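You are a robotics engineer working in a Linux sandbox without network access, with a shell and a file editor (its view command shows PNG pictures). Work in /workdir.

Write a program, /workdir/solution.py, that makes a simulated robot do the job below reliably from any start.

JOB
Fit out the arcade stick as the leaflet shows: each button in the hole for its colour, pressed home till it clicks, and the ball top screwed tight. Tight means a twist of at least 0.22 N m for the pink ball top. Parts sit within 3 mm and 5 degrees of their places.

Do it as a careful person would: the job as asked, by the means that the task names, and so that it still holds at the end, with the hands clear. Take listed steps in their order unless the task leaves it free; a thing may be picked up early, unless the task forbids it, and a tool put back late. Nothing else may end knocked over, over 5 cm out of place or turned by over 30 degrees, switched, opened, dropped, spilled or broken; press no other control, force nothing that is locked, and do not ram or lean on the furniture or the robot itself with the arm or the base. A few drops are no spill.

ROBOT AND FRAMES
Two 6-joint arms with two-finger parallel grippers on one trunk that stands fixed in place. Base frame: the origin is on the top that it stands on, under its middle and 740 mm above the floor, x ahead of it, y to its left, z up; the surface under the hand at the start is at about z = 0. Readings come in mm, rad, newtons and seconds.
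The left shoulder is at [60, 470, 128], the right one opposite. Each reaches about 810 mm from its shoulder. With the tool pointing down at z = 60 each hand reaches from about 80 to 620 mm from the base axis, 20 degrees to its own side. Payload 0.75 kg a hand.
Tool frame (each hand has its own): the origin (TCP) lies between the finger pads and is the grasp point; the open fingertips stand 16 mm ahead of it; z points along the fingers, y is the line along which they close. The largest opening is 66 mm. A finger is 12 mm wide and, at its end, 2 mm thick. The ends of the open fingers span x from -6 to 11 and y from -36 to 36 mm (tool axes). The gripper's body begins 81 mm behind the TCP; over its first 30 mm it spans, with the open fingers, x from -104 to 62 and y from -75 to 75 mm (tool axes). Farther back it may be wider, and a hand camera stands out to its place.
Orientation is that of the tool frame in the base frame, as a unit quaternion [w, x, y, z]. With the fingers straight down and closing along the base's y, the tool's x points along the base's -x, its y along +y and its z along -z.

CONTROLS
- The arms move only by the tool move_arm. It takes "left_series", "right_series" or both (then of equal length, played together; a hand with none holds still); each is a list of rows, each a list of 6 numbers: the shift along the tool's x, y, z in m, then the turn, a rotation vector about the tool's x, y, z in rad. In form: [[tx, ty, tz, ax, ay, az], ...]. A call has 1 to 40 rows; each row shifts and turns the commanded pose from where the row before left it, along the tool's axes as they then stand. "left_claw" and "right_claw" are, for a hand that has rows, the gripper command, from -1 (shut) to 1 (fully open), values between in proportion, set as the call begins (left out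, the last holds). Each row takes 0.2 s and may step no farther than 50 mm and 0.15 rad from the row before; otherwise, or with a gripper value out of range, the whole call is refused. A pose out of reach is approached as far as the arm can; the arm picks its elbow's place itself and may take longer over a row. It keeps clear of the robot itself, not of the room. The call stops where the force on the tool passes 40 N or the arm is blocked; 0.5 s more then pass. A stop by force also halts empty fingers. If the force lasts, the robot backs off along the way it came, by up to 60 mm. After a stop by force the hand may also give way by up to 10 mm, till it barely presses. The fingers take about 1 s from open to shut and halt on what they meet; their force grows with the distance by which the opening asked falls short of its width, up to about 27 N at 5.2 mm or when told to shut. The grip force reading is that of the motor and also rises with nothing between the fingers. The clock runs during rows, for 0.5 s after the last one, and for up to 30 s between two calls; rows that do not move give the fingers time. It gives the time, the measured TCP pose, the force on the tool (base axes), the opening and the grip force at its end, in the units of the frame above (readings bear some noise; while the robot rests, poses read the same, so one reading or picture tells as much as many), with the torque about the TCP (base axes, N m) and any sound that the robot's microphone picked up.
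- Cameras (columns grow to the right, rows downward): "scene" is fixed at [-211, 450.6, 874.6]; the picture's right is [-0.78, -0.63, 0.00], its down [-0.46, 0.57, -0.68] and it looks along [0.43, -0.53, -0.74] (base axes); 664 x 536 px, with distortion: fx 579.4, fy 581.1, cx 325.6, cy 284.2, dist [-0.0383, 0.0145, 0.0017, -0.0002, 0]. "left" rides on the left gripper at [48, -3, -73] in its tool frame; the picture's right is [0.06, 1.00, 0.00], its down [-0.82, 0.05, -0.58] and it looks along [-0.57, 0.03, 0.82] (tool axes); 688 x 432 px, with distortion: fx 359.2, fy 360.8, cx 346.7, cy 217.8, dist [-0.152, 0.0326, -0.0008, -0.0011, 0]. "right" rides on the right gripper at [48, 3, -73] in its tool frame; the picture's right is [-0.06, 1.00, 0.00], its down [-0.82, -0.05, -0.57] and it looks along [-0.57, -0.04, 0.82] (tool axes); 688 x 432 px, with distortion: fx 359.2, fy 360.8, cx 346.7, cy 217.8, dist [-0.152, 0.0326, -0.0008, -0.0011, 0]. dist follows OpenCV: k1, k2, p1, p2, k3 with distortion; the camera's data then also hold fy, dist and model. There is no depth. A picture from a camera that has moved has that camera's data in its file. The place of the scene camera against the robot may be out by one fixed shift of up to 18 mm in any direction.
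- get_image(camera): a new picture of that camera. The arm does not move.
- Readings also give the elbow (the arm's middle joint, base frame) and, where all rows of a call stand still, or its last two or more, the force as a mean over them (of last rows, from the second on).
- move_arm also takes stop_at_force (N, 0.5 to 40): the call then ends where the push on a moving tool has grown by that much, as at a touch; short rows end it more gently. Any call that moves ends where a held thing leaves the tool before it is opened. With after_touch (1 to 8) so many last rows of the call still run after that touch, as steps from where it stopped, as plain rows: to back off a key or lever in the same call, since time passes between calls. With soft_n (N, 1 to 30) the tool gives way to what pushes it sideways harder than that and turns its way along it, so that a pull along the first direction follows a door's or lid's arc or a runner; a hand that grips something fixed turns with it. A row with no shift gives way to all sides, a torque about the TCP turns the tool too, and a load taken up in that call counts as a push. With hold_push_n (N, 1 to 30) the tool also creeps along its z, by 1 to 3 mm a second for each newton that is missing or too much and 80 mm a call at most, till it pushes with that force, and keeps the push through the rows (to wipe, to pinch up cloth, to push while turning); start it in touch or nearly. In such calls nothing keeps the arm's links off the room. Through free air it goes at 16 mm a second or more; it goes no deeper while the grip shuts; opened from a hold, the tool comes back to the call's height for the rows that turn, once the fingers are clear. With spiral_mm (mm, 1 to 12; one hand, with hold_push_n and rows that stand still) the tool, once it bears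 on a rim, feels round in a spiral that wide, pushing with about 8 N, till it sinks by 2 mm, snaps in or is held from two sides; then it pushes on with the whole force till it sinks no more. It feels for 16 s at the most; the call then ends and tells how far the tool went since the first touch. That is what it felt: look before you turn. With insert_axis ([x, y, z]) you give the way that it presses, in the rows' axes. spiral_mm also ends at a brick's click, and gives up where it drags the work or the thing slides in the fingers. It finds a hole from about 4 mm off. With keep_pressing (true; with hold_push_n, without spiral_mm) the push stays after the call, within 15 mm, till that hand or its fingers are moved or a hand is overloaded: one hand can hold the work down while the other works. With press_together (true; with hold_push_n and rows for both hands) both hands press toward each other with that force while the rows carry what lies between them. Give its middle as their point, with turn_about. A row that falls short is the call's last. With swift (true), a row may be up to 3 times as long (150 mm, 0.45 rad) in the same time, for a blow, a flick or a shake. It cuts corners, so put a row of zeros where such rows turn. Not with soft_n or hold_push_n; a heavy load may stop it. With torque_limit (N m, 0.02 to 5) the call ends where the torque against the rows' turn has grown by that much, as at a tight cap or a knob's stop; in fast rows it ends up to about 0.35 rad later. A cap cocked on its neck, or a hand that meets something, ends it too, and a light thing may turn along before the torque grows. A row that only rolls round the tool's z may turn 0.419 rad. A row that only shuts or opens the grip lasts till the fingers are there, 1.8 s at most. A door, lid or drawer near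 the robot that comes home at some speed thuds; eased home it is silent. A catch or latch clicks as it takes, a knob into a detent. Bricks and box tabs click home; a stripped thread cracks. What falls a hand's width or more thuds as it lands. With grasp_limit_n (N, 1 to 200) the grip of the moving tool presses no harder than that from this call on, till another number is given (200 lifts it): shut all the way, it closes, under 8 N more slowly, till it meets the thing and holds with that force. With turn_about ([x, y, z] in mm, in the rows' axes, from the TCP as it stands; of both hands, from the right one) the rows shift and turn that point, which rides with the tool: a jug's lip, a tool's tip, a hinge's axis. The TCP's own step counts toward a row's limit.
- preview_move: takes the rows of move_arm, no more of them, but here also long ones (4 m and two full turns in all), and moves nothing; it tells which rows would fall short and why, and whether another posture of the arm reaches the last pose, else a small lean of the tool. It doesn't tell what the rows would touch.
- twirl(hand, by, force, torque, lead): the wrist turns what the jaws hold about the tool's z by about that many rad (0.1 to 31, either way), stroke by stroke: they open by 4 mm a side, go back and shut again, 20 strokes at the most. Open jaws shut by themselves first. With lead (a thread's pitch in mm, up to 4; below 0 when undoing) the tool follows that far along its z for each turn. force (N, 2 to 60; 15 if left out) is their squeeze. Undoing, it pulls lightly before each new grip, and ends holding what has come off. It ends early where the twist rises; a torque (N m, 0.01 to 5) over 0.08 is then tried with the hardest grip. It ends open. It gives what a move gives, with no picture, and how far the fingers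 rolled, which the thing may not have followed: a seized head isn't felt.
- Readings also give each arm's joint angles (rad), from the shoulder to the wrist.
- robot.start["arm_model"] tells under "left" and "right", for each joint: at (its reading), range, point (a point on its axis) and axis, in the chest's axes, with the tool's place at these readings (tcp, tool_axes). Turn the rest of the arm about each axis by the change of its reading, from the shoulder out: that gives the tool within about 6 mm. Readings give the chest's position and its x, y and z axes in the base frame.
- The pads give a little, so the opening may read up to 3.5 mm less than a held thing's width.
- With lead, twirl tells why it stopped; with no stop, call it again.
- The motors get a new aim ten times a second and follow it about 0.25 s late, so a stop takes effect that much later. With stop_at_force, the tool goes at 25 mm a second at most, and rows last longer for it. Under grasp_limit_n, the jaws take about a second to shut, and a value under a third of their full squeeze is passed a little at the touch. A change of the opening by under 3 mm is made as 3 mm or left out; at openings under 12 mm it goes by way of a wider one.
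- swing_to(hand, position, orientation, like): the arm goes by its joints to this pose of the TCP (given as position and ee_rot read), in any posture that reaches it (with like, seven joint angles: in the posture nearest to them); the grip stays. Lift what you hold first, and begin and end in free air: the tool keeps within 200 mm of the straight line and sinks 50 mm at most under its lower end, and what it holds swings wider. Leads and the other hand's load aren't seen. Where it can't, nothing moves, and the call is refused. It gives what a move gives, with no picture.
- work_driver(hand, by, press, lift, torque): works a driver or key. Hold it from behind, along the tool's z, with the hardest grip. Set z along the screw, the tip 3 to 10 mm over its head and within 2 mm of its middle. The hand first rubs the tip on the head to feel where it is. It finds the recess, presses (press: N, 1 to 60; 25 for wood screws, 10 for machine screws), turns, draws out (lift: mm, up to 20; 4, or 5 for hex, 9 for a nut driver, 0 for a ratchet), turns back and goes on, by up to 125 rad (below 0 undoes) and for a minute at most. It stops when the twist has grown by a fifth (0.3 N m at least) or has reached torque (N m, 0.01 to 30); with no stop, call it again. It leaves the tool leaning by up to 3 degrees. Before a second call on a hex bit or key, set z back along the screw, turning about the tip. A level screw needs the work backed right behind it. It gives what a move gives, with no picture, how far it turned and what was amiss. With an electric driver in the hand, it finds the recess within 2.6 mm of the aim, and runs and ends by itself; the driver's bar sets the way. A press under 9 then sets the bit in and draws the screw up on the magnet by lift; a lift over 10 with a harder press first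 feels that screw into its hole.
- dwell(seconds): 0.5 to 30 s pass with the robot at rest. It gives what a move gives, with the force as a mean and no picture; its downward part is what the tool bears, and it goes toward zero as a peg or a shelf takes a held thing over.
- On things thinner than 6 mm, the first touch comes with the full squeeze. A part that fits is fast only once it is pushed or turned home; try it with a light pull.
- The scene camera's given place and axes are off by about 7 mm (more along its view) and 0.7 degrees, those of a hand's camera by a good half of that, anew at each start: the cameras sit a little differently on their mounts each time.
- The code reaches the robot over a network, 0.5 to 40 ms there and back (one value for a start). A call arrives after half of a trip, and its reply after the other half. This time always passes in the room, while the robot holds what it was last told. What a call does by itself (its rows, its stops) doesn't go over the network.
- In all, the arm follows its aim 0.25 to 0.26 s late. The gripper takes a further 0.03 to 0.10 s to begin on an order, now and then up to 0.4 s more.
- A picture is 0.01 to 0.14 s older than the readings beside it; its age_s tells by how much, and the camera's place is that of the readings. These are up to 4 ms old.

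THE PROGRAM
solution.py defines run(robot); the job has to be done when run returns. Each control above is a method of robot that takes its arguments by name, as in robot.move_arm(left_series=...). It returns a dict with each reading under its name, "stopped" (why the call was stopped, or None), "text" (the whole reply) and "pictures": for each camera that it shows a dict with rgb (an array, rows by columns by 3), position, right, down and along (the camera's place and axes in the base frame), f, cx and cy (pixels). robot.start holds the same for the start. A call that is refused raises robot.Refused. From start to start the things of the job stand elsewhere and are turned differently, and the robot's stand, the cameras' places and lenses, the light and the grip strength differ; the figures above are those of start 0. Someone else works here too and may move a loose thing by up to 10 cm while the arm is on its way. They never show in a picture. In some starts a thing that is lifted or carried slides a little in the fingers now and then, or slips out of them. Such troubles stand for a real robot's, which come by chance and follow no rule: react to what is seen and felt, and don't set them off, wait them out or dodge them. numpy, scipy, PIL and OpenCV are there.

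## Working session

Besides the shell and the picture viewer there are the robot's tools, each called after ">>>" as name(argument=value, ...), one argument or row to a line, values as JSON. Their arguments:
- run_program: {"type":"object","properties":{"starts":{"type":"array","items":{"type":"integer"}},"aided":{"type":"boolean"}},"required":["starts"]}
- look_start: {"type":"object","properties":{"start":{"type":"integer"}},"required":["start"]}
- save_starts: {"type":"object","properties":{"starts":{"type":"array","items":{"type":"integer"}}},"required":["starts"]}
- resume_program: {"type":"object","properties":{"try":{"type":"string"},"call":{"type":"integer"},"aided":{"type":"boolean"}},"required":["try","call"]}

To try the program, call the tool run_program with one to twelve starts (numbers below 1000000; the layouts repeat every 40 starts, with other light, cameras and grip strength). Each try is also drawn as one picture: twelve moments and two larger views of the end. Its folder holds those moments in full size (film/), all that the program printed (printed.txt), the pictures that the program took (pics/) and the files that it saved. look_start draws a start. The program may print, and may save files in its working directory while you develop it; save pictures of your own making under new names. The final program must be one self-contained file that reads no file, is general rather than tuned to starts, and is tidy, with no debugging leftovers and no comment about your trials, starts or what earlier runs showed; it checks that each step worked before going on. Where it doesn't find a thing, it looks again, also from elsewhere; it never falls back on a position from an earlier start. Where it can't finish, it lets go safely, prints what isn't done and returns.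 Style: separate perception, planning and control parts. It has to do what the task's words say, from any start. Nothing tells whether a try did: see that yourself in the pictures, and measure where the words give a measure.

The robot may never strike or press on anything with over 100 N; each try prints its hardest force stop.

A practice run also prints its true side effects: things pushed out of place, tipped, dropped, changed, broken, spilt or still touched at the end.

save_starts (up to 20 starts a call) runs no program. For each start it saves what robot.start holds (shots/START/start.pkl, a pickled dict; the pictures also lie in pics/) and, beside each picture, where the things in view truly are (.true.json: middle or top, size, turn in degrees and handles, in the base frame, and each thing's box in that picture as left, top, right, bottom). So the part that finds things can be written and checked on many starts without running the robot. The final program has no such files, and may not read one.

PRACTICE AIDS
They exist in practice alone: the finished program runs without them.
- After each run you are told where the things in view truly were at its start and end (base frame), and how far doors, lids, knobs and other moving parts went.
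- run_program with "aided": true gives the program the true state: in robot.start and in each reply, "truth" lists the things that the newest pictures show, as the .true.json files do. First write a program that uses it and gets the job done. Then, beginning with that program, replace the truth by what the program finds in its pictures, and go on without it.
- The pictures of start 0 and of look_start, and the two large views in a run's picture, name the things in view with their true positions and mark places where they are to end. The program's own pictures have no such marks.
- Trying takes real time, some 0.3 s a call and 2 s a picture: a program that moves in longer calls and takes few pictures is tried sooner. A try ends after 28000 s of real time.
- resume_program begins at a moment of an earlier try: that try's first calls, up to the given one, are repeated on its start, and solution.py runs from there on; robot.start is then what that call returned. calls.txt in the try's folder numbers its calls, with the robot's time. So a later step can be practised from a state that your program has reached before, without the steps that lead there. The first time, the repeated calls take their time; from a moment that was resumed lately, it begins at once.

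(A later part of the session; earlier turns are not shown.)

>>> run_program(
  starts=[0,1,2],
  aided=true,
)

```text
start 0: the program ran to its end; ended at 408 s after 72 calls; force stops 0; side effects: none; picture: runs/018_start0/film.png
truly, at the start (base frame, mm): arcade stick case middle [290.0, -51.0, 44.0], turned -90.0 degrees; shaft sleeve middle [303.0, 179.0, 17.0], turned -100.0 degrees; dust washer middle [316.0, 253.0, 17.0], turned -100.0 degrees; red arcade button middle [300.0, -355.0, 18.0], turned -90.0 degrees; yellow arcade button middle [225.0, -280.0, 18.0], turned -90.0 degrees; green arcade button middle [375.0, -355.0, 18.0], turned -90.0 degrees; blue arcade button middle [225.0, -430.0, 18.0], turned -90.0 degrees; yellow arcade button middle [300.0, -430.0, 18.0], turned -90.0 degrees; blue arcade button middle [375.0, -280.0, 18.0], turned -90.0 degrees; red arcade button middle [225.0, -355.0, 18.0], turned -90.0 degrees; green arcade button middle [300.0, -280.0, 18.0], turned -90.0 degrees; small white button middle [218.0, 271.0, 18.0], turned -100.0 degrees; small orange button middle [204.0, 197.0, 18.0], turned -100.0 degrees; small white button middle [231.0, 345.0, 18.0], turned -100.0 degrees; pink ball top middle [329.0, 327.0, 20.0], turned -100.0 degrees; purple t-shirt middle [592.0, 438.0, 44.0], its own corners (two of the hem, then the upper outer ends) [[498.0, 430.0, 3.0], [602.0, 456.0, 2.0], [511.0, 309.0, 12.0], [523.0, 497.0, 1.0]], the middle of its top edge [702.0, 406.0, 5.0], 12% lying open
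truly, at the end (base frame, mm): arcade stick case middle [195.0, -54.0, 44.0], turned -90.0 degrees; shaft sleeve middle [186.0, 31.0, 67.0], turned 115.0 degrees; dust washer middle [185.0, 30.0, 55.0], turned 115.0 degrees; red arcade button middle [300.0, -355.0, 18.0], turned -90.0 degrees; yellow arcade button middle [225.0, -280.0, 18.0], turned -90.0 degrees; green arcade button middle [375.0, -355.0, 18.0], turned -90.0 degrees; blue arcade button middle [225.0, -430.0, 18.0], turned -90.0 degrees; yellow arcade button middle [300.0, -430.0, 18.0], turned -90.0 degrees; blue arcade button middle [375.0, -280.0, 18.0], turned -90.0 degrees; red arcade button middle [225.0, -355.0, 18.0], turned -90.0 degrees; green arcade button middle [300.0, -280.0, 18.0], turned -90.0 degrees; small white button middle [216.0, 273.0, 18.0], turned -100.0 degrees; small orange button middle [202.0, 200.0, 18.0], turned -100.0 degrees; small white button middle [229.0, 347.0, 18.0], turned -100.0 degrees; pink ball top middle [186.0, 31.0, 97.0], turned 145.0 degrees; white button tray middle [315.0, -360.0, 6.0], turned -90.0 degrees
* steps + [depth / 11] * 11)
[28 67s] sunk [ -0.03   0.17 -11.75] tilt 0.3 in hand [ 2.88 -0.09 26.07] [0.62 0.18] q 0.97 (165, 177) [-0.9 -1.3  1.7]
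[29 68s] lowered 0.9339374835491014 [-0.2 -1.5 11.1]
   truth shaft sleeve [186.0, 31.0, 67.0] in case [-90.37   2.81  13.  ] [54.0, 79.0] tilt 0 yaw -124.0
[32 71s] ROUTE dust washer None left 0.0 None
[34 77s] hover dust washer [309.3 246.7  15.9] q1.00 moved [-0.13  1.36 -0.75]
[35 79s] down [-0.98 -0.29 -0.39]
[36 81s] gripped 35.5
[38 85s] line up [-1.24  0.03 14.84] tilt 1.6 in hand [ 4.36  0.17 13.75] [0.57 1.04] q 0.91 (307, 314)
[39 88s]   first [-0.26  0.35 -0.31]
[41 90s] line up [0.25 0.38 1.49] tilt 1.0 in hand [ 4.64  0.05 13.27] [-0.04  0.28] q 0.99 (302, 313)
[43 95s] sunk [-0.12  0.28 -4.56] tilt 7.7 in hand [ 4.88  0.29 11.86] [ 2.84 -5.87] q 0.76 (288, 298) [-0.9  5.5 -0.4]
[44 97s] lowered 5.116197477515442 [ 0.5 -0.9  5.4]
   truth dust washer [187.0, 31.0, 55.0] in case [-90.6    4.03   1.  ] [54.0, 56.0] tilt 0 yaw -136.0
[47 99s] ROUTE ball top None left 0.0 None
[49 105s] hover ball top [322.4 321.4   4.6] q1.00 moved [-1.43  0.82 -0.39]
[50 108s] down [ 0.18  0.33 -0.92]
[51 109s] gripped 33.1
[53 114s] line up [ 0.07  0.76 14.79] tilt 0.2 in hand [-0.74 -0.1  21.89] [ 0.2  -0.08] q 0.96 (283, 290)
[54 116s]   first [-0.25  0.04 -1.25]
[56 118s] line up [-0.    0.38  0.74] tilt 0.3 in hand [-0.75 -0.09 21.91] [ 0.2  -0.08] q 0.96 (286, 294)
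[58 122s] sunk [ 0.13  0.12 -4.02] tilt 0.3 in hand [-2.86  0.2  21.19] [ 0.2  -0.08] q 0.98 (285, 296) [-2.4 11.   0.1]
   truth pink ball top [186.0, 31.0, 101.0] in case [-90.68   2.57  47.  ] [85.0, 118.0] tilt 0 yaw -165.0
[60 193s] twirl fingers rolled: 5.864 | strokes: 5 [1.23 1.95 2.94] 65.6
   truth pink ball top [186.0, 31.0, 100.0] in case [-90.68   2.57  46.  ] [84.0, 117.0] tilt 0 yaw -141.0
[62 267s] twirl fingers rolled: 6.231 | strokes: 3 [-1.37 -0.9  -7.08] 65.9
   truth pink ball top [186.0, 31.0, 99.0] in case [-90.68   2.57  45.  ] [83.0, 116.0] tilt 0 yaw -146.0
[64 328s] twirl fingers rolled: 3.159 | strokes: 3 [ -0.98  -0.1  -16.04] 65.9
   truth pink ball top [186.0, 31.0, 99.0] in case [-90.68   2.57  45.  ] [82.0, 115.0] tilt 0 yaw 31.0
[66 393s] twirl fingers rolled: 10.681 | strokes: 7 [ -1.87   1.35 -15.82] 37.1
   truth pink ball top [186.0, 31.0, 97.0] in case [-90.68   2.57  43.  ] [81.0, 114.0] tilt 0 yaw 145.0
   truth pink ball top [186.0, 31.0, 97.0] in case [-90.68   2.57  43.  ] [81.0, 114.0] tilt 0 yaw 145.0

start 1: the program ran to its end; ended at 416 s after 74 calls; force stops 0; side effects: none; picture: runs/018_start1/film.png
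truly, at the start (base frame, mm): arcade stick case middle [257.0, -117.0, 44.0], turned -92.0 degrees; shaft sleeve middle [326.0, 108.0, 17.0], turned -95.0 degrees; dust washer middle [333.0, 183.0, 17.0], turned -95.0 degrees; red arcade button middle [296.0, -389.0, 18.0], turned 142.0 degrees; yellow arcade button middle [225.0, -330.0, 18.0], turned -90.0 degrees; green arcade button middle [375.0, -405.0, 18.0], turned -90.0 degrees; blue arcade button middle [225.0, -480.0, 18.0], turned -90.0 degrees; yellow arcade button middle [300.0, -480.0, 18.0], turned -90.0 degrees; blue arcade button middle [375.0, -330.0, 18.0], turned -90.0 degrees; red arcade button middle [225.0, -405.0, 18.0], turned -90.0 degrees; green arcade button middle [300.0, -330.0, 18.0], turned -90.0 degrees; small white button middle [234.0, 192.0, 18.0], turned -95.0 degrees; small orange button middle [227.0, 118.0, 18.0], turned -95.0 degrees; small white button middle [241.0, 267.0, 18.0], turned -95.0 degrees; pink ball top middle [340.0, 257.0, 20.0], turned -95.0 degrees; white button tray middle [315.0, -410.0, 6.0], turned -90.0 degrees
truly, at the end (base frame, mm): arcade stick case middle [257.0, -117.0, 44.0], turned -92.0 degrees; shaft sleeve middle [252.0, -32.0, 67.0], turned 91.0 degrees; dust washer middle [251.0, -33.0, 55.0], turned -44.0 degrees; red arcade button middle [296.0, -389.0, 18.0], turned 142.0 degrees; yellow arcade button middle [225.0, -330.0, 18.0], turned -90.0 degrees; green arcade button middle [375.0, -405.0, 18.0], turned -90.0 degrees; blue arcade button middle [225.0, -480.0, 18.0], turned -90.0 degrees; yellow arcade button middle [300.0, -480.0, 18.0], turned -90.0 degrees; blue arcade button middle [375.0, -330.0, 18.0], turned -90.0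 degrees; red arcade button middle [225.0, -405.0, 18.0], turned -90.0 degrees; green arcade button middle [300.0, -330.0, 18.0], turned -90.0 degrees; small white button middle [232.0, 196.0, 18.0], turned -95.0 degrees; small orange button middle [225.0, 121.0, 18.0], turned -95.0 degrees; small white button middle [239.0, 270.0, 18.0], turned -95.0 degrees; pink ball top middle [252.0, -32.0, 101.0], turned -35.0 degrees; white button tray middle [315.0, -410.0, 6.0], turned -90.0 degrees
, 168)
[30 66s] sunk [  0.18   0.21 -10.98] tilt 1.3 in hand [ 2.05  0.15 28.4 ] [-0.66 -0.48] q 0.90 (155, 166) [-3.1  7.1 -1.6]
[31 68s] lowered -0.7225798780412873 [ 1.8 -3.4  3.3]
   truth shaft sleeve [252.0, -31.0, 67.0] in case [-82.1   -6.87  13.  ] [54.0, 79.0] tilt 0 yaw -110.0
[34 71s] ROUTE dust washer None left 0.0 None
[36 76s] hover dust washer [330.5 187.6  15.7] q1.00 moved [ 0.14  1.17 -1.66]
[37 78s] down [ 0.74 -0.09 -1.21]
[38 80s] gripped 36.8
[40 85s] line up [ 0.81  0.11 16.64] tilt 0.2 in hand [ 3.15  0.04 14.45] [-0.51  0.34] q 0.99 (230, 240)
[41 87s]   first [-0.44 -1.13 -1.21]
[43 89s] line up [-0.43  0.12 -1.33] tilt 0.7 in hand [ 3.08  0.04 14.62] [-0.11  0.41] q 0.96 (230, 239)
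[45 94s] sunk [-0.86 -1.01 -9.76] tilt 2.5 in hand [ 3.25 -0.04 14.32] [1.47 1.78] q 0.89 (226, 237) [ 0.4 -1.3  2.7]
[46 96s] lowered 5.394522374887764 [ 0.9 -3.1  1.8]
   truth dust washer [252.0, -31.0, 55.0] in case [-82.16  -6.55   1.  ] [54.0, 56.0] tilt 0 yaw -120.0
[49 99s] ROUTE ball top None left 0.0 None
[51 105s] hover ball top [336.2 264.4   4. ] q1.00 moved [-2.57  3.49 -1.88]
[52 107s] down [-0.02 -0.46 -0.98]
[53 109s] gripped 33.1
[55 114s] line up [-0.18  0.55 12.71] tilt 0.3 in hand [-0.28  0.06 23.57] [-0.43  0.08] q 1.00 (214, 221)
[56 116s]   first [-0.14  0.03 -1.11]
[58 118s] line up [ 0.08 -0.21 -0.25] tilt 0.4 in hand [-0.27  0.05 23.58] [-0.43  0.08] q 0.96 (218, 225)
[60 122s] sunk [ 0.16  0.26 -4.08] tilt 0.7 in hand [-0.39  0.06 23.74] [-0.43  0.08] q 0.98 (217, 227) [  0.5   2.7 -12.2]
   truth pink ball top [252.0, -31.0, 101.0] in case [-82.    -6.73  47.  ] [85.0, 118.0] tilt 0 yaw -128.0
[62 195s] twirl fingers rolled: 2.862 | strokes: 5 [  2.95  -1.93 -17.88] 65.5
   truth pink ball top [252.0, -31.0, 101.0] in case [-82.    -6.73  47.  ] [85.0, 117.0] tilt 0 yaw 86.0
[64 263s] twirl fingers rolled: 2.112 | strokes: 3 [  1.12  -1.17 -18.3 ] 66.0
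   truth pink ball top [252.0, -31.0, 101.0] in case [-82.    -6.73  47.  ] [85.0, 117.0] tilt 0 yaw 86.0
[66 329s] twirl fingers rolled: 1.065 | strokes: 2 [  2.77   1.48 -18.04] 66.0
   truth pink ball top [252.0, -31.0, 101.0] in case [-82.    -6.73  47.  ] [85.0, 117.0] tilt 0 yaw 83.0
[68 402s] twirl fingers rolled: 2.967 | strokes: 4 [ 2.04  0.6  -8.94] 66.0
   truth pink ball top [252.0, -32.0, 101.0] in case [-81.    -6.68  47.  ] [84.0, 117.0] tilt 0 yaw -35.0
   truth pink ball top [252.0, -32.0, 101.0] in case [-81.    -6.68  47.  ] [84.0, 117.0] tilt 0 yaw -35.0

start 2: the program ran to its end; ended at 479 s after 111 calls; force stops 0; side effects: none; picture: runs/018_start2/film.png
truly, at the start (base frame, mm): arcade stick case middle [274.0, -66.0, 44.0], turned -95.0 degrees; shaft sleeve middle [341.0, 184.0, 17.0], turned -85.0 degrees; dust washer middle [334.0, 259.0, 17.0], turned -85.0 degrees; red arcade button middle [294.0, -381.0, 18.0], turned -89.0 degrees; yellow arcade button middle [218.0, -308.0, 18.0], turned -89.0 degrees; green arcade button middle [369.0, -380.0, 18.0], turned -89.0 degrees; blue arcade button middle [220.0, -458.0, 18.0], turned -89.0 degrees; yellow arcade button middle [295.0, -456.0, 18.0], turned -89.0 degrees; blue arcade button middle [368.0, -305.0, 18.0], turned -89.0 degrees; red arcade button middle [219.0, -383.0, 18.0], turned -89.0 degrees; green arcade button middle [293.0, -306.0, 18.0], turned -89.0 degrees; small white button middle [235.0, 250.0, 18.0], turned -85.0 degrees; small orange button middle [241.0, 175.0, 18.0], turned -85.0 degrees; small white button middle [228.0, 325.0, 18.0], turned -85.0 degrees; pink ball top middle [328.0, 334.0, 20.0], turned -85.0 degrees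; white button tray middle [309.0, -386.0, 6.0], turned -89.0 degrees
truly, at the end (base frame, mm): arcade stick case middle [274.0, -66.0, 44.0], turned -95.0 degrees; shaft sleeve middle [273.0, 19.0, 67.0], turned -112.0 degrees; dust washer middle [273.0, 18.0, 55.0], turned -113.0 degrees; red arcade button middle [294.0, -381.0, 18.0], turned -89.0 degrees; yellow arcade button middle [218.0, -308.0, 18.0], turned -89.0 degrees; green arcade button middle [369.0, -380.0, 18.0], turned -89.0 degrees; blue arcade button middle [220.0, -458.0, 18.0], turned -89.0 degrees; yellow arcade button middle [295.0, -456.0, 18.0], turned -89.0 degrees; blue arcade button middle [368.0, -305.0, 18.0], turned -89.0 degrees; red arcade button middle [219.0, -383.0, 18.0], turned -89.0 degrees; green arcade button middle [293.0, -306.0, 18.0], turned -89.0 degrees; small white button middle [231.0, 253.0, 18.0], turned -85.0 degrees; small orange button middle [237.0, 178.0, 18.0], turned -85.0 degrees; small white button middle [224.0, 327.0, 18.0], turned -85.0 degrees; pink ball top middle [273.0, 20.0, 99.0], turned 52.0 degrees; white button tray middle [309.0, -386.0, 6.0], turned -89.0 degrees
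 ] q 0.88 (186, 196)
[69 130s] line up [0.97 0.54 0.99] tilt 0.5 in hand [ 3.58  0.25 14.26] [-9.91 -0.26] q 0.94 (180, 190)
[71 132s] line up [ 0.21 -0.89 -1.04] tilt 0.5 in hand [ 3.61  0.22 14.18] [-10.07  -0.38] q 0.94 (181, 192)
[73 137s] sunk [ 0.31 -0.37 -0.52] tilt 0.5 in hand [ 3.98  0.16 13.62] [-10.02   0.4 ] q 0.93 (176, 190) [ 0.5 -0.3  8.2]
[75 139s] line up [ 2.02 -1.55  2.78] tilt 0.7 in hand [ 3.67  0.23 14.17] [-9.7  -0.34] q 0.91 (188, 198)
[77 141s] line up [-0.17  0.43  0.75] tilt 0.3 in hand [ 3.64  0.23 14.24] [-9.54 -0.22] q 0.96 (177, 189)
[79 146s] sunk [ 0.22  0.39 -1.81] tilt 1.8 in hand [ 4.47 -0.06 13.41] [-8.6  -0.73] q 0.94 (172, 184) [ 3.2 -7.5 -0.8]
[81 150s] sunk [ 1.17  0.03 -3.86] tilt 2.7 in hand [ 4.39  0.14 13.79] [-8.01 -0.42] q 0.86 (172, 186) [ 2.6 -8.3 -0.6]
[82 152s] lowered 5.489940491998823 [ 1.2 -0.8  2.9]
   truth dust washer [273.0, 18.0, 55.0] in case [-88.98   5.98   1.  ] [54.0, 56.0] tilt 0 yaw -113.0
[85 154s] ROUTE ball top None left 0.0 None
[87 160s] hover ball top [313.4 331.4   3.9] q1.00 moved [-4.23  3.53 -1.02]
[88 162s] down [-0.41 -0.09  0.21]
[89 164s] gripped 33.0
[91 169s] line up [ 0.15 -0.16 15.69] tilt 0.3 in hand [ 0.36  0.08 22.64] [-0.34  0.2 ] q 1.00 (171, 181)
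[92 171s]   first [-1.46 -0.3  -2.27]
[93 173s]   missed by [-0.43 -0.87  1.01]
[95 175s] line up [0.11 0.13 0.1 ] tilt 0.2 in hand [ 0.35  0.1  22.67] [-0.34  0.2 ] q 0.98 (172, 183)
[97 179s] sunk [ 0.54  0.25 -4.06] tilt 0.2 in hand [ 0.31  0.13 22.81] [-0.34  0.2 ] q 1.00 (170, 180) [ 1.1 -2.1 10.2]
   truth pink ball top [273.0, 19.0, 101.0] in case [-90.06   5.82  47.  ] [85.0, 118.0] tilt 0 yaw -123.0
[99 247s] twirl fingers rolled: 4.416 | strokes: 5 [ 2.81  2.07 13.87] 65.5
   truth pink ball top [273.0, 20.0, 101.0] in case [-91.06   5.72  47.  ] [84.0, 117.0] tilt 0 yaw -11.0
[101 319s] twirl fingers rolled: 2.775 | strokes: 4 [ 1.08  0.82 27.1 ] 66.0
   truth pink ball top [273.0, 20.0, 100.0] in case [-91.06   5.72  46.  ] [84.0, 117.0] tilt 0 yaw -166.0
[103 393s] twirl fingers rolled: 6.51 | strokes: 5 [ 1.03  2.22 15.7 ] 65.9
   truth pink ball top [273.0, 20.0, 99.0] in case [-91.06   5.72  45.  ] [83.0, 116.0] tilt 0 yaw -178.0
[105 465s] twirl fingers rolled: 2.304 | strokes: 4 [ 1.59  1.66 21.18] 66.0
   truth pink ball top [273.0, 20.0, 99.0] in case [-91.06   5.72  45.  ] [82.0, 115.0] tilt 0 yaw 52.0
   truth pink ball top [273.0, 20.0, 99.0] in case [-91.06   5.72  45.  ] [82.0, 115.0] tilt 0 yaw 52.0
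```

```bash
cd /workdir; for s in 0 1 2; do echo == $s; grep -vE "truth|twirl|cal " runs/018_start$s/printed.txt | cut -c1-200 | sed -n '1,60p' | awk '/ROUTE ball/{exit} {print}'; done; python3 - <<'E'
import pickle
L=pickle.load(open('/workdir/runs/018_start0/log.pkl','rb'))
for n,c in enumerate(L['calls'],1):
    if c[0]=='twirl': print(n,c[2]['text']); print({k:v for k,v in c[2].items() if k not in('text','truth') and not k.startswith('right')}); break
E
```

```text
== 0
[2 5s] case [284.98 -55.5   -1.57] 0.4984547197818756 (279, 279)
[9 24s] case [179.19 -55.1   -1.63] 0.4724224805831909 (295, 299)
[15 40s] survey left [170. 260. 210.] [dust washer [307.9 244.9  15.8] q1.00, ball top [324.3 319.    2.7] q1.00, shaft sleeve [294.2 170.5   1.1] q0.93, small orange button [194.6 191.4   5.3] q0.92,
[15 40s] ROUTE shaft sleeve None left 0.0 None
[17 45s] hover shaft sleeve [294.5 171.9   5.5] q1.00 moved [0.23 1.41 4.41]
[18 47s] down [-0.19  0.15 -0.73]
[19 48s] gripped 12.2
[21 53s] line up [-1.97  0.1  15.09] tilt 0.5 in hand [ 2.72 -0.14 26.41] [0.51 0.44] q 1.00 (186, 190)
[22 55s]   first [-0.42 -0.69  0.5 ]
[24 57s] line up [ 0.11 -0.03  0.82] tilt 0.3 in hand [ 2.77 -0.12 26.32] [0.55 0.36] q 0.98 (184, 190)
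[26 63s] sunk [-1.86 -0.45 -1.65] tilt 3.4 in hand [ 4.87 -0.21 20.83] [3.78 1.14] q 0.74 (177, 188) [-0.6 -0.8  1.5]
solution.py:1489: RuntimeWarning: invalid value encountered in scalar divide
  arm.twist_down(carry(arm.tool, self.bench.held[arm.hand].foot), [above / steps] * steps + [depth / 11] * 11)
[28 67s] sunk [ -0.03   0.17 -11.75] tilt 0.3 in hand [ 2.88 -0.09 26.07] [0.62 0.18] q 0.97 (165, 177) [-0.9 -1.3  1.7]
[29 68s] lowered 0.9339374835491014 [-0.2 -1.5 11.1]
[32 71s] ROUTE dust washer None left 0.0 None
[34 77s] hover dust washer [309.3 246.7  15.9] q1.00 moved [-0.13  1.36 -0.75]
[35 79s] down [-0.98 -0.29 -0.39]
[36 81s] gripped 35.5
[38 85s] line up [-1.24  0.03 14.84] tilt 1.6 in hand [ 4.36  0.17 13.75] [0.57 1.04] q 0.91 (307, 314)
[39 88s]   first [-0.26  0.35 -0.31]
[41 90s] line up [0.25 0.38 1.49] tilt 1.0 in hand [ 4.64  0.05 13.27] [-0.04  0.28] q 0.99 (302, 313)
[43 95s] sunk [-0.12  0.28 -4.56] tilt 7.7 in hand [ 4.88  0.29 11.86] [ 2.84 -5.87] q 0.76 (288, 298) [-0.9  5.5 -0.4]
[44 97s] lowered 5.116197477515442 [ 0.5 -0.9  5.4]
== 1
[4 8s] case [ 255.44 -116.64   -1.58] 0.2956973612308502 (233, 236)
[11 25s] case [ 253.94 -113.99   -1.63] 0.6755209565162659 (506, 507)
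[17 41s] survey left [170. 260. 210.] [dust washer [331.6 182.1  18. ] q1.00, ball top [340.5 256.9   5.9] q1.00, small white button [239.6 268.1   8.6] q0.89, small white button [231.2 194.2   8.5] q
[19 44s] survey left [300. 260. 210.] [small white button [240.6 272.    5.1] q1.00, dust washer [330.3 186.5  17.3] q1.00, ball top [338.8 260.9   5.8] q1.00, shaft sleeve [322.4 109.9   1.1] q0.78]
[19 44s] ROUTE shaft sleeve None left 0.0 None
[21 49s] hover shaft sleeve [324.6 112.2   5. ] q1.00 moved [2.25 2.21 3.88]
[22 52s] down [ 0.18 -0.35  0.06]
[23 53s] gripped 12.2
[25 57s] line up [ 0.09  0.23 13.2 ] tilt 0.4 in hand [ 2.51  0.03 26.83] [ 0.14 -0.25] q 0.92 (172, 179)
[26 59s]   first [ 0.13 -0.05  0.48]
[28 61s] line up [-0.2   0.27  0.31] tilt 0.4 in hand [ 2.46  0.05 26.98] [ 0.12 -0.31] q 0.97 (158, 168)
[30 66s] sunk [  0.18   0.21 -10.98] tilt 1.3 in hand [ 2.05  0.15 28.4 ] [-0.66 -0.48] q 0.90 (155, 166) [-3.1  7.1 -1.6]
[31 68s] lowered -0.7225798780412873 [ 1.8 -3.4  3.3]
[34 71s] ROUTE dust washer None left 0.0 None
[36 76s] hover dust washer [330.5 187.6  15.7] q1.00 moved [ 0.14  1.17 -1.66]
[37 78s] down [ 0.74 -0.09 -1.21]
[38 80s] gripped 36.8
[40 85s] line up [ 0.81  0.11 16.64] tilt 0.2 in hand [ 3.15  0.04 14.45] [-0.51  0.34] q 0.99 (230, 240)
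[41 87s]   first [-0.44 -1.13 -1.21]
[43 89s] line up [-0.43  0.12 -1.33] tilt 0.7 in hand [ 3.08  0.04 14.62] [-0.11  0.41] q 0.96 (230, 239)
[45 94s] sunk [-0.86 -1.01 -9.76] tilt 2.5 in hand [ 3.25 -0.04 14.32] [1.47 1.78] q 0.89 (226, 237) [ 0.4 -1.3  2.7]
[46 96s] lowered 5.394522374887764 [ 0.9 -3.1  1.8]
== 2
[2 5s] case [279.5  -66.66  -1.59] 0.42598453164100647 (209, 209)
[9 23s] case [257.71 -69.69  -1.67] 0.646151602268219 (461, 461)
[15 38s] survey left [170. 260. 210.] [ball top [319.4 327.4   4.8] q1.00, small white button [223.2 245.6   7.3] q0.86, small white button [218.3 320.    7.5] q0.86]
[17 41s] survey left [300. 260. 210.] [dust washer [323.5 253.3  16.8] q1.00, ball top [318.6 328.4   4.8] q1.00]
[19 45s] survey left [170. 400. 210.] [small orange button [227.4 170.    4.3] q1.00, ball top [318.  326.7   4.9] q1.00]
[21 48s] survey left [300. 400. 210.] [dust washer [322.6 252.9  17. ] q1.00, ball top [317.7 327.8   5. ] q1.00, shaft sleeve [328.  175.6   1.7] q0.99]
[21 48s] ROUTE shaft sleeve None left 0.0 None
[23 53s] hover shaft sleeve [328.7 178.6   5.7] q1.00 moved [0.78 2.96 3.97]
[24 55s] down [ 0.17 -1.1  -1.14]
[25 57s] again [ 0.39  0.05 -0.27]
[26 58s] gripped 12.0
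[28 62s] line up [ 0.11  0.2  12.88] tilt 0.7 in hand [ 2.42  0.09 26.18] [ 0.62 -0.66] q 1.00 (127, 137)
[29 65s]   first [ 0.59 -0.67 -0.39]
[31 67s] line up [ 0.42  0.63 -1.12] tilt 0.0 in hand [ 2.39  0.1  26.39] [ 0.45 -0.66] q 1.00 (122, 134)
[33 72s] sunk [-0.28 -0.73 -1.4 ] tilt 0.8 in hand [ 3.25 -0.08 24.93] [-0.4  -0.22] q 0.91 (118, 128) [ 5.6 -9.1  0.8]
[35 75s] sunk [ 0.04 -0.13 -5.85] tilt 1.4 in hand [ 2.88 -0.04 26.19] [-1.05 -0.25] q 0.83 (117, 127) [-4.6  9.5 -1.2]
[36 78s] lowered 0.9598638709217795 [-1.3 -0.1  4.3]
[39 80s] ROUTE dust washer None left 0.0 None
[41 86s] hover dust washer [322.1 254.5  16.3] q1.00 moved [-0.45  1.63 -0.68]
[42 88s] down [-0.12  0.03 -0.64]
[43 89s] gripped 36.9
[45 93s] line up [ 0.   -0.69 14.94] tilt 0.8 in hand [ 3.88  0.06 13.89] [-0.33 -0.27] q 0.99 (185, 195)
[46 96s]   first [-0.79 -1.11 -0.92]
[47 98s]   missed by [-0.68  1.18 -1.88]
[49 100s] line up [ 0.93  0.77 -0.06] tilt 0.6 in hand [ 3.87  0.05 13.98] [ 0.1  -0.31] q 0.99 (181, 192)
[51 102s] line up [ 0.84 -0.59 -2.24] tilt 0.4 in hand [ 3.92  0.02 13.8 ] [-0.27 -0.17] q 0.96 (180, 190)
[53 107s] sunk [ 3.91 -0.58 -0.27] tilt 4.7 in hand [ 4.17  0.08 13.51] [-5.21 -1.29] q 0.90 (182, 192) [ 2.7 -3.9 14.7]
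[55 109s] line up [ 5.12 -0.07  4.21] tilt 4.2 in hand [ 4.04  0.08 13.77] [-5.08 -0.89] q 0.97 (182, 194)
[57 111s] line up [ 0.37 -0.82 -2.09] tilt 0.2 in hand [ 4.02  0.07 13.88] [-4.84 -0.71] q 0.94 (180, 191)
[59 116s] sunk [ 2.23 -0.37  0.53] tilt 0.6 in hand [ 4.29 -0.   13.19] [-5.81 -0.39] q 0.97 (181, 192) [ 4.  -7.9  3.7]
[61 118s] line up [ 2.53 -0.47  3.3 ] tilt 0.9 in hand [ 3.89  0.15 13.87] [-5.75 -0.25] q 0.81 (187, 197)
[63 120s] line up [ 0.36 -0.21  1.97] tilt 0.6 in hand [ 3.93  0.15 13.87] [-5.53 -0.3 ] q 0.90 (178, 189)
[65 125s] sunk [ 2.97 -0.57 -0.1 ] tilt 1.7 in hand [ 4.19  0.05 13.71] [-8.55 -0.91] q 0.96 (178, 190) [ 3.  -7.5  1.5]
[67 127s] line up [ 5.09 -0.46  2.95] tilt 3.2 in hand [ 3.59  0.25 14.2 ] [-10.04  -0.2 ] q 0.88 (186, 196)
[69 130s] line up [0.97 0.54 0.99] tilt 0.5 in hand [ 3.58  0.25 14.26] [-9.91 -0.26] q 0.94 (180, 190)
[71 132s] line up [ 0.21 -0.89 -1.04] tilt 0.5 in hand [ 3.61  0.22 14.18] [-10.07  -0.38] q 0.94 (181, 192)
[73 137s] sunk [ 0.31 -0.37 -0.52] tilt 0.5 in hand [ 3.98  0.16 13.62] [-10.02   0.4 ] q 0.93 (176, 190) [ 0.5 -0.3  8.2]
[75 139s] line up [ 2.02 -1.55  2.78] tilt 0.7 in hand [ 3.67  0.23 14.17] [-9.7  -0.34] q 0.91 (188, 198)
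[77 141s] line up [-0.17  0.43  0.75] tilt 0.3 in hand [ 3.64  0.23 14.24] [-9.54 -0.22] q 0.96 (177, 189)
[79 146s] sunk [ 0.22  0.39 -1.81] tilt 1.8 in hand [ 4.47 -0.06 13.41] [-8.6  -0.73] q 0.94 (172, 184) [ 3.2 -7.5 -0.8]
[81 150s] sunk [ 1.17  0.03 -3.86] tilt 2.7 in hand [ 4.39  0.14 13.79] [-8.01 -0.42] q 0.86 (172, 186) [ 2.6 -8.3 -0.6]
[82 152s] lowered 5.489940491998823 [ 1.2 -0.8  2.9]
60 clock: 192.7
left_position: [187.6, 24.1, 89.2]
left_ee_rot: [-0.02, 0.957, -0.287, 0.026]
left_contact_force: [-1.2, 4.8, -1.5]
left_mean force: [-0.63, 4.09, -0.46]
left_ft_torque: [-0.2, 0.01, 0.02]
left_finger_gap: 65.6
left_grasp_force: 0.0
left_joint angles: [1.321, 0.428, 0.0, 1.442, -0.07, 1.283, -2.384]
left_elbow: [103.9, 297.2, 376.0]
right_position: [285.8, -424.0, 237.8]
right_ee_rot: [0.024, 0.001, 0.999, 0.023]
right_contact_force: [0.4, -0.7, 0.1]
right_mean force: [-0.04, -0.23, 0.08]
right_ft_torque: [0.0, -0.01, -0.03]
right_finger_gap: 65.9
right_grasp_force: 0.1
right_joint angles: [0.169, -0.463, 0.0, 1.988, 0.037, 1.562, 0.173]
right_elbow: [-19.1, -484.0, 423.3]
chest position: [-0.1, 0.1, 128.1]
chest axes: [[1.0, 0.0, 0.0], [0.0, 1.0, 0.0], [0.0, 0.0, 1.0]]
fingers rolled: 5.864
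strokes: 5
{'stopped': None, 'clock': 192.7, 'left_position': [187.6, 24.1, 89.2], 'left_ee_rot': [-0.02, 0.957, -0.287, 0.026], 'left_contact_force': [-1.2, 4.8, -1.5], 'left_mean force': [-0.63, 4.09, -0.46], 'left_ft_torque': [-0.2, 0.01, 0.02], 'left_finger_gap': 65.6, 'left_grasp_force': 0.0, 'left_joint angles': [1.321, 0.428, 0.0, 1.442, -0.07, 1.283, -2.384], 'left_elbow': [103.9, 297.2, 376.0], 'chest position': [-0.1, 0.1, 128.1], 'chest axes': [[1.0, 0.0, 0.0], [0.0, 1.0, 0.0], [0.0, 0.0, 1.0]], 'fingers rolled': 5.864, 'strokes': 5}
```

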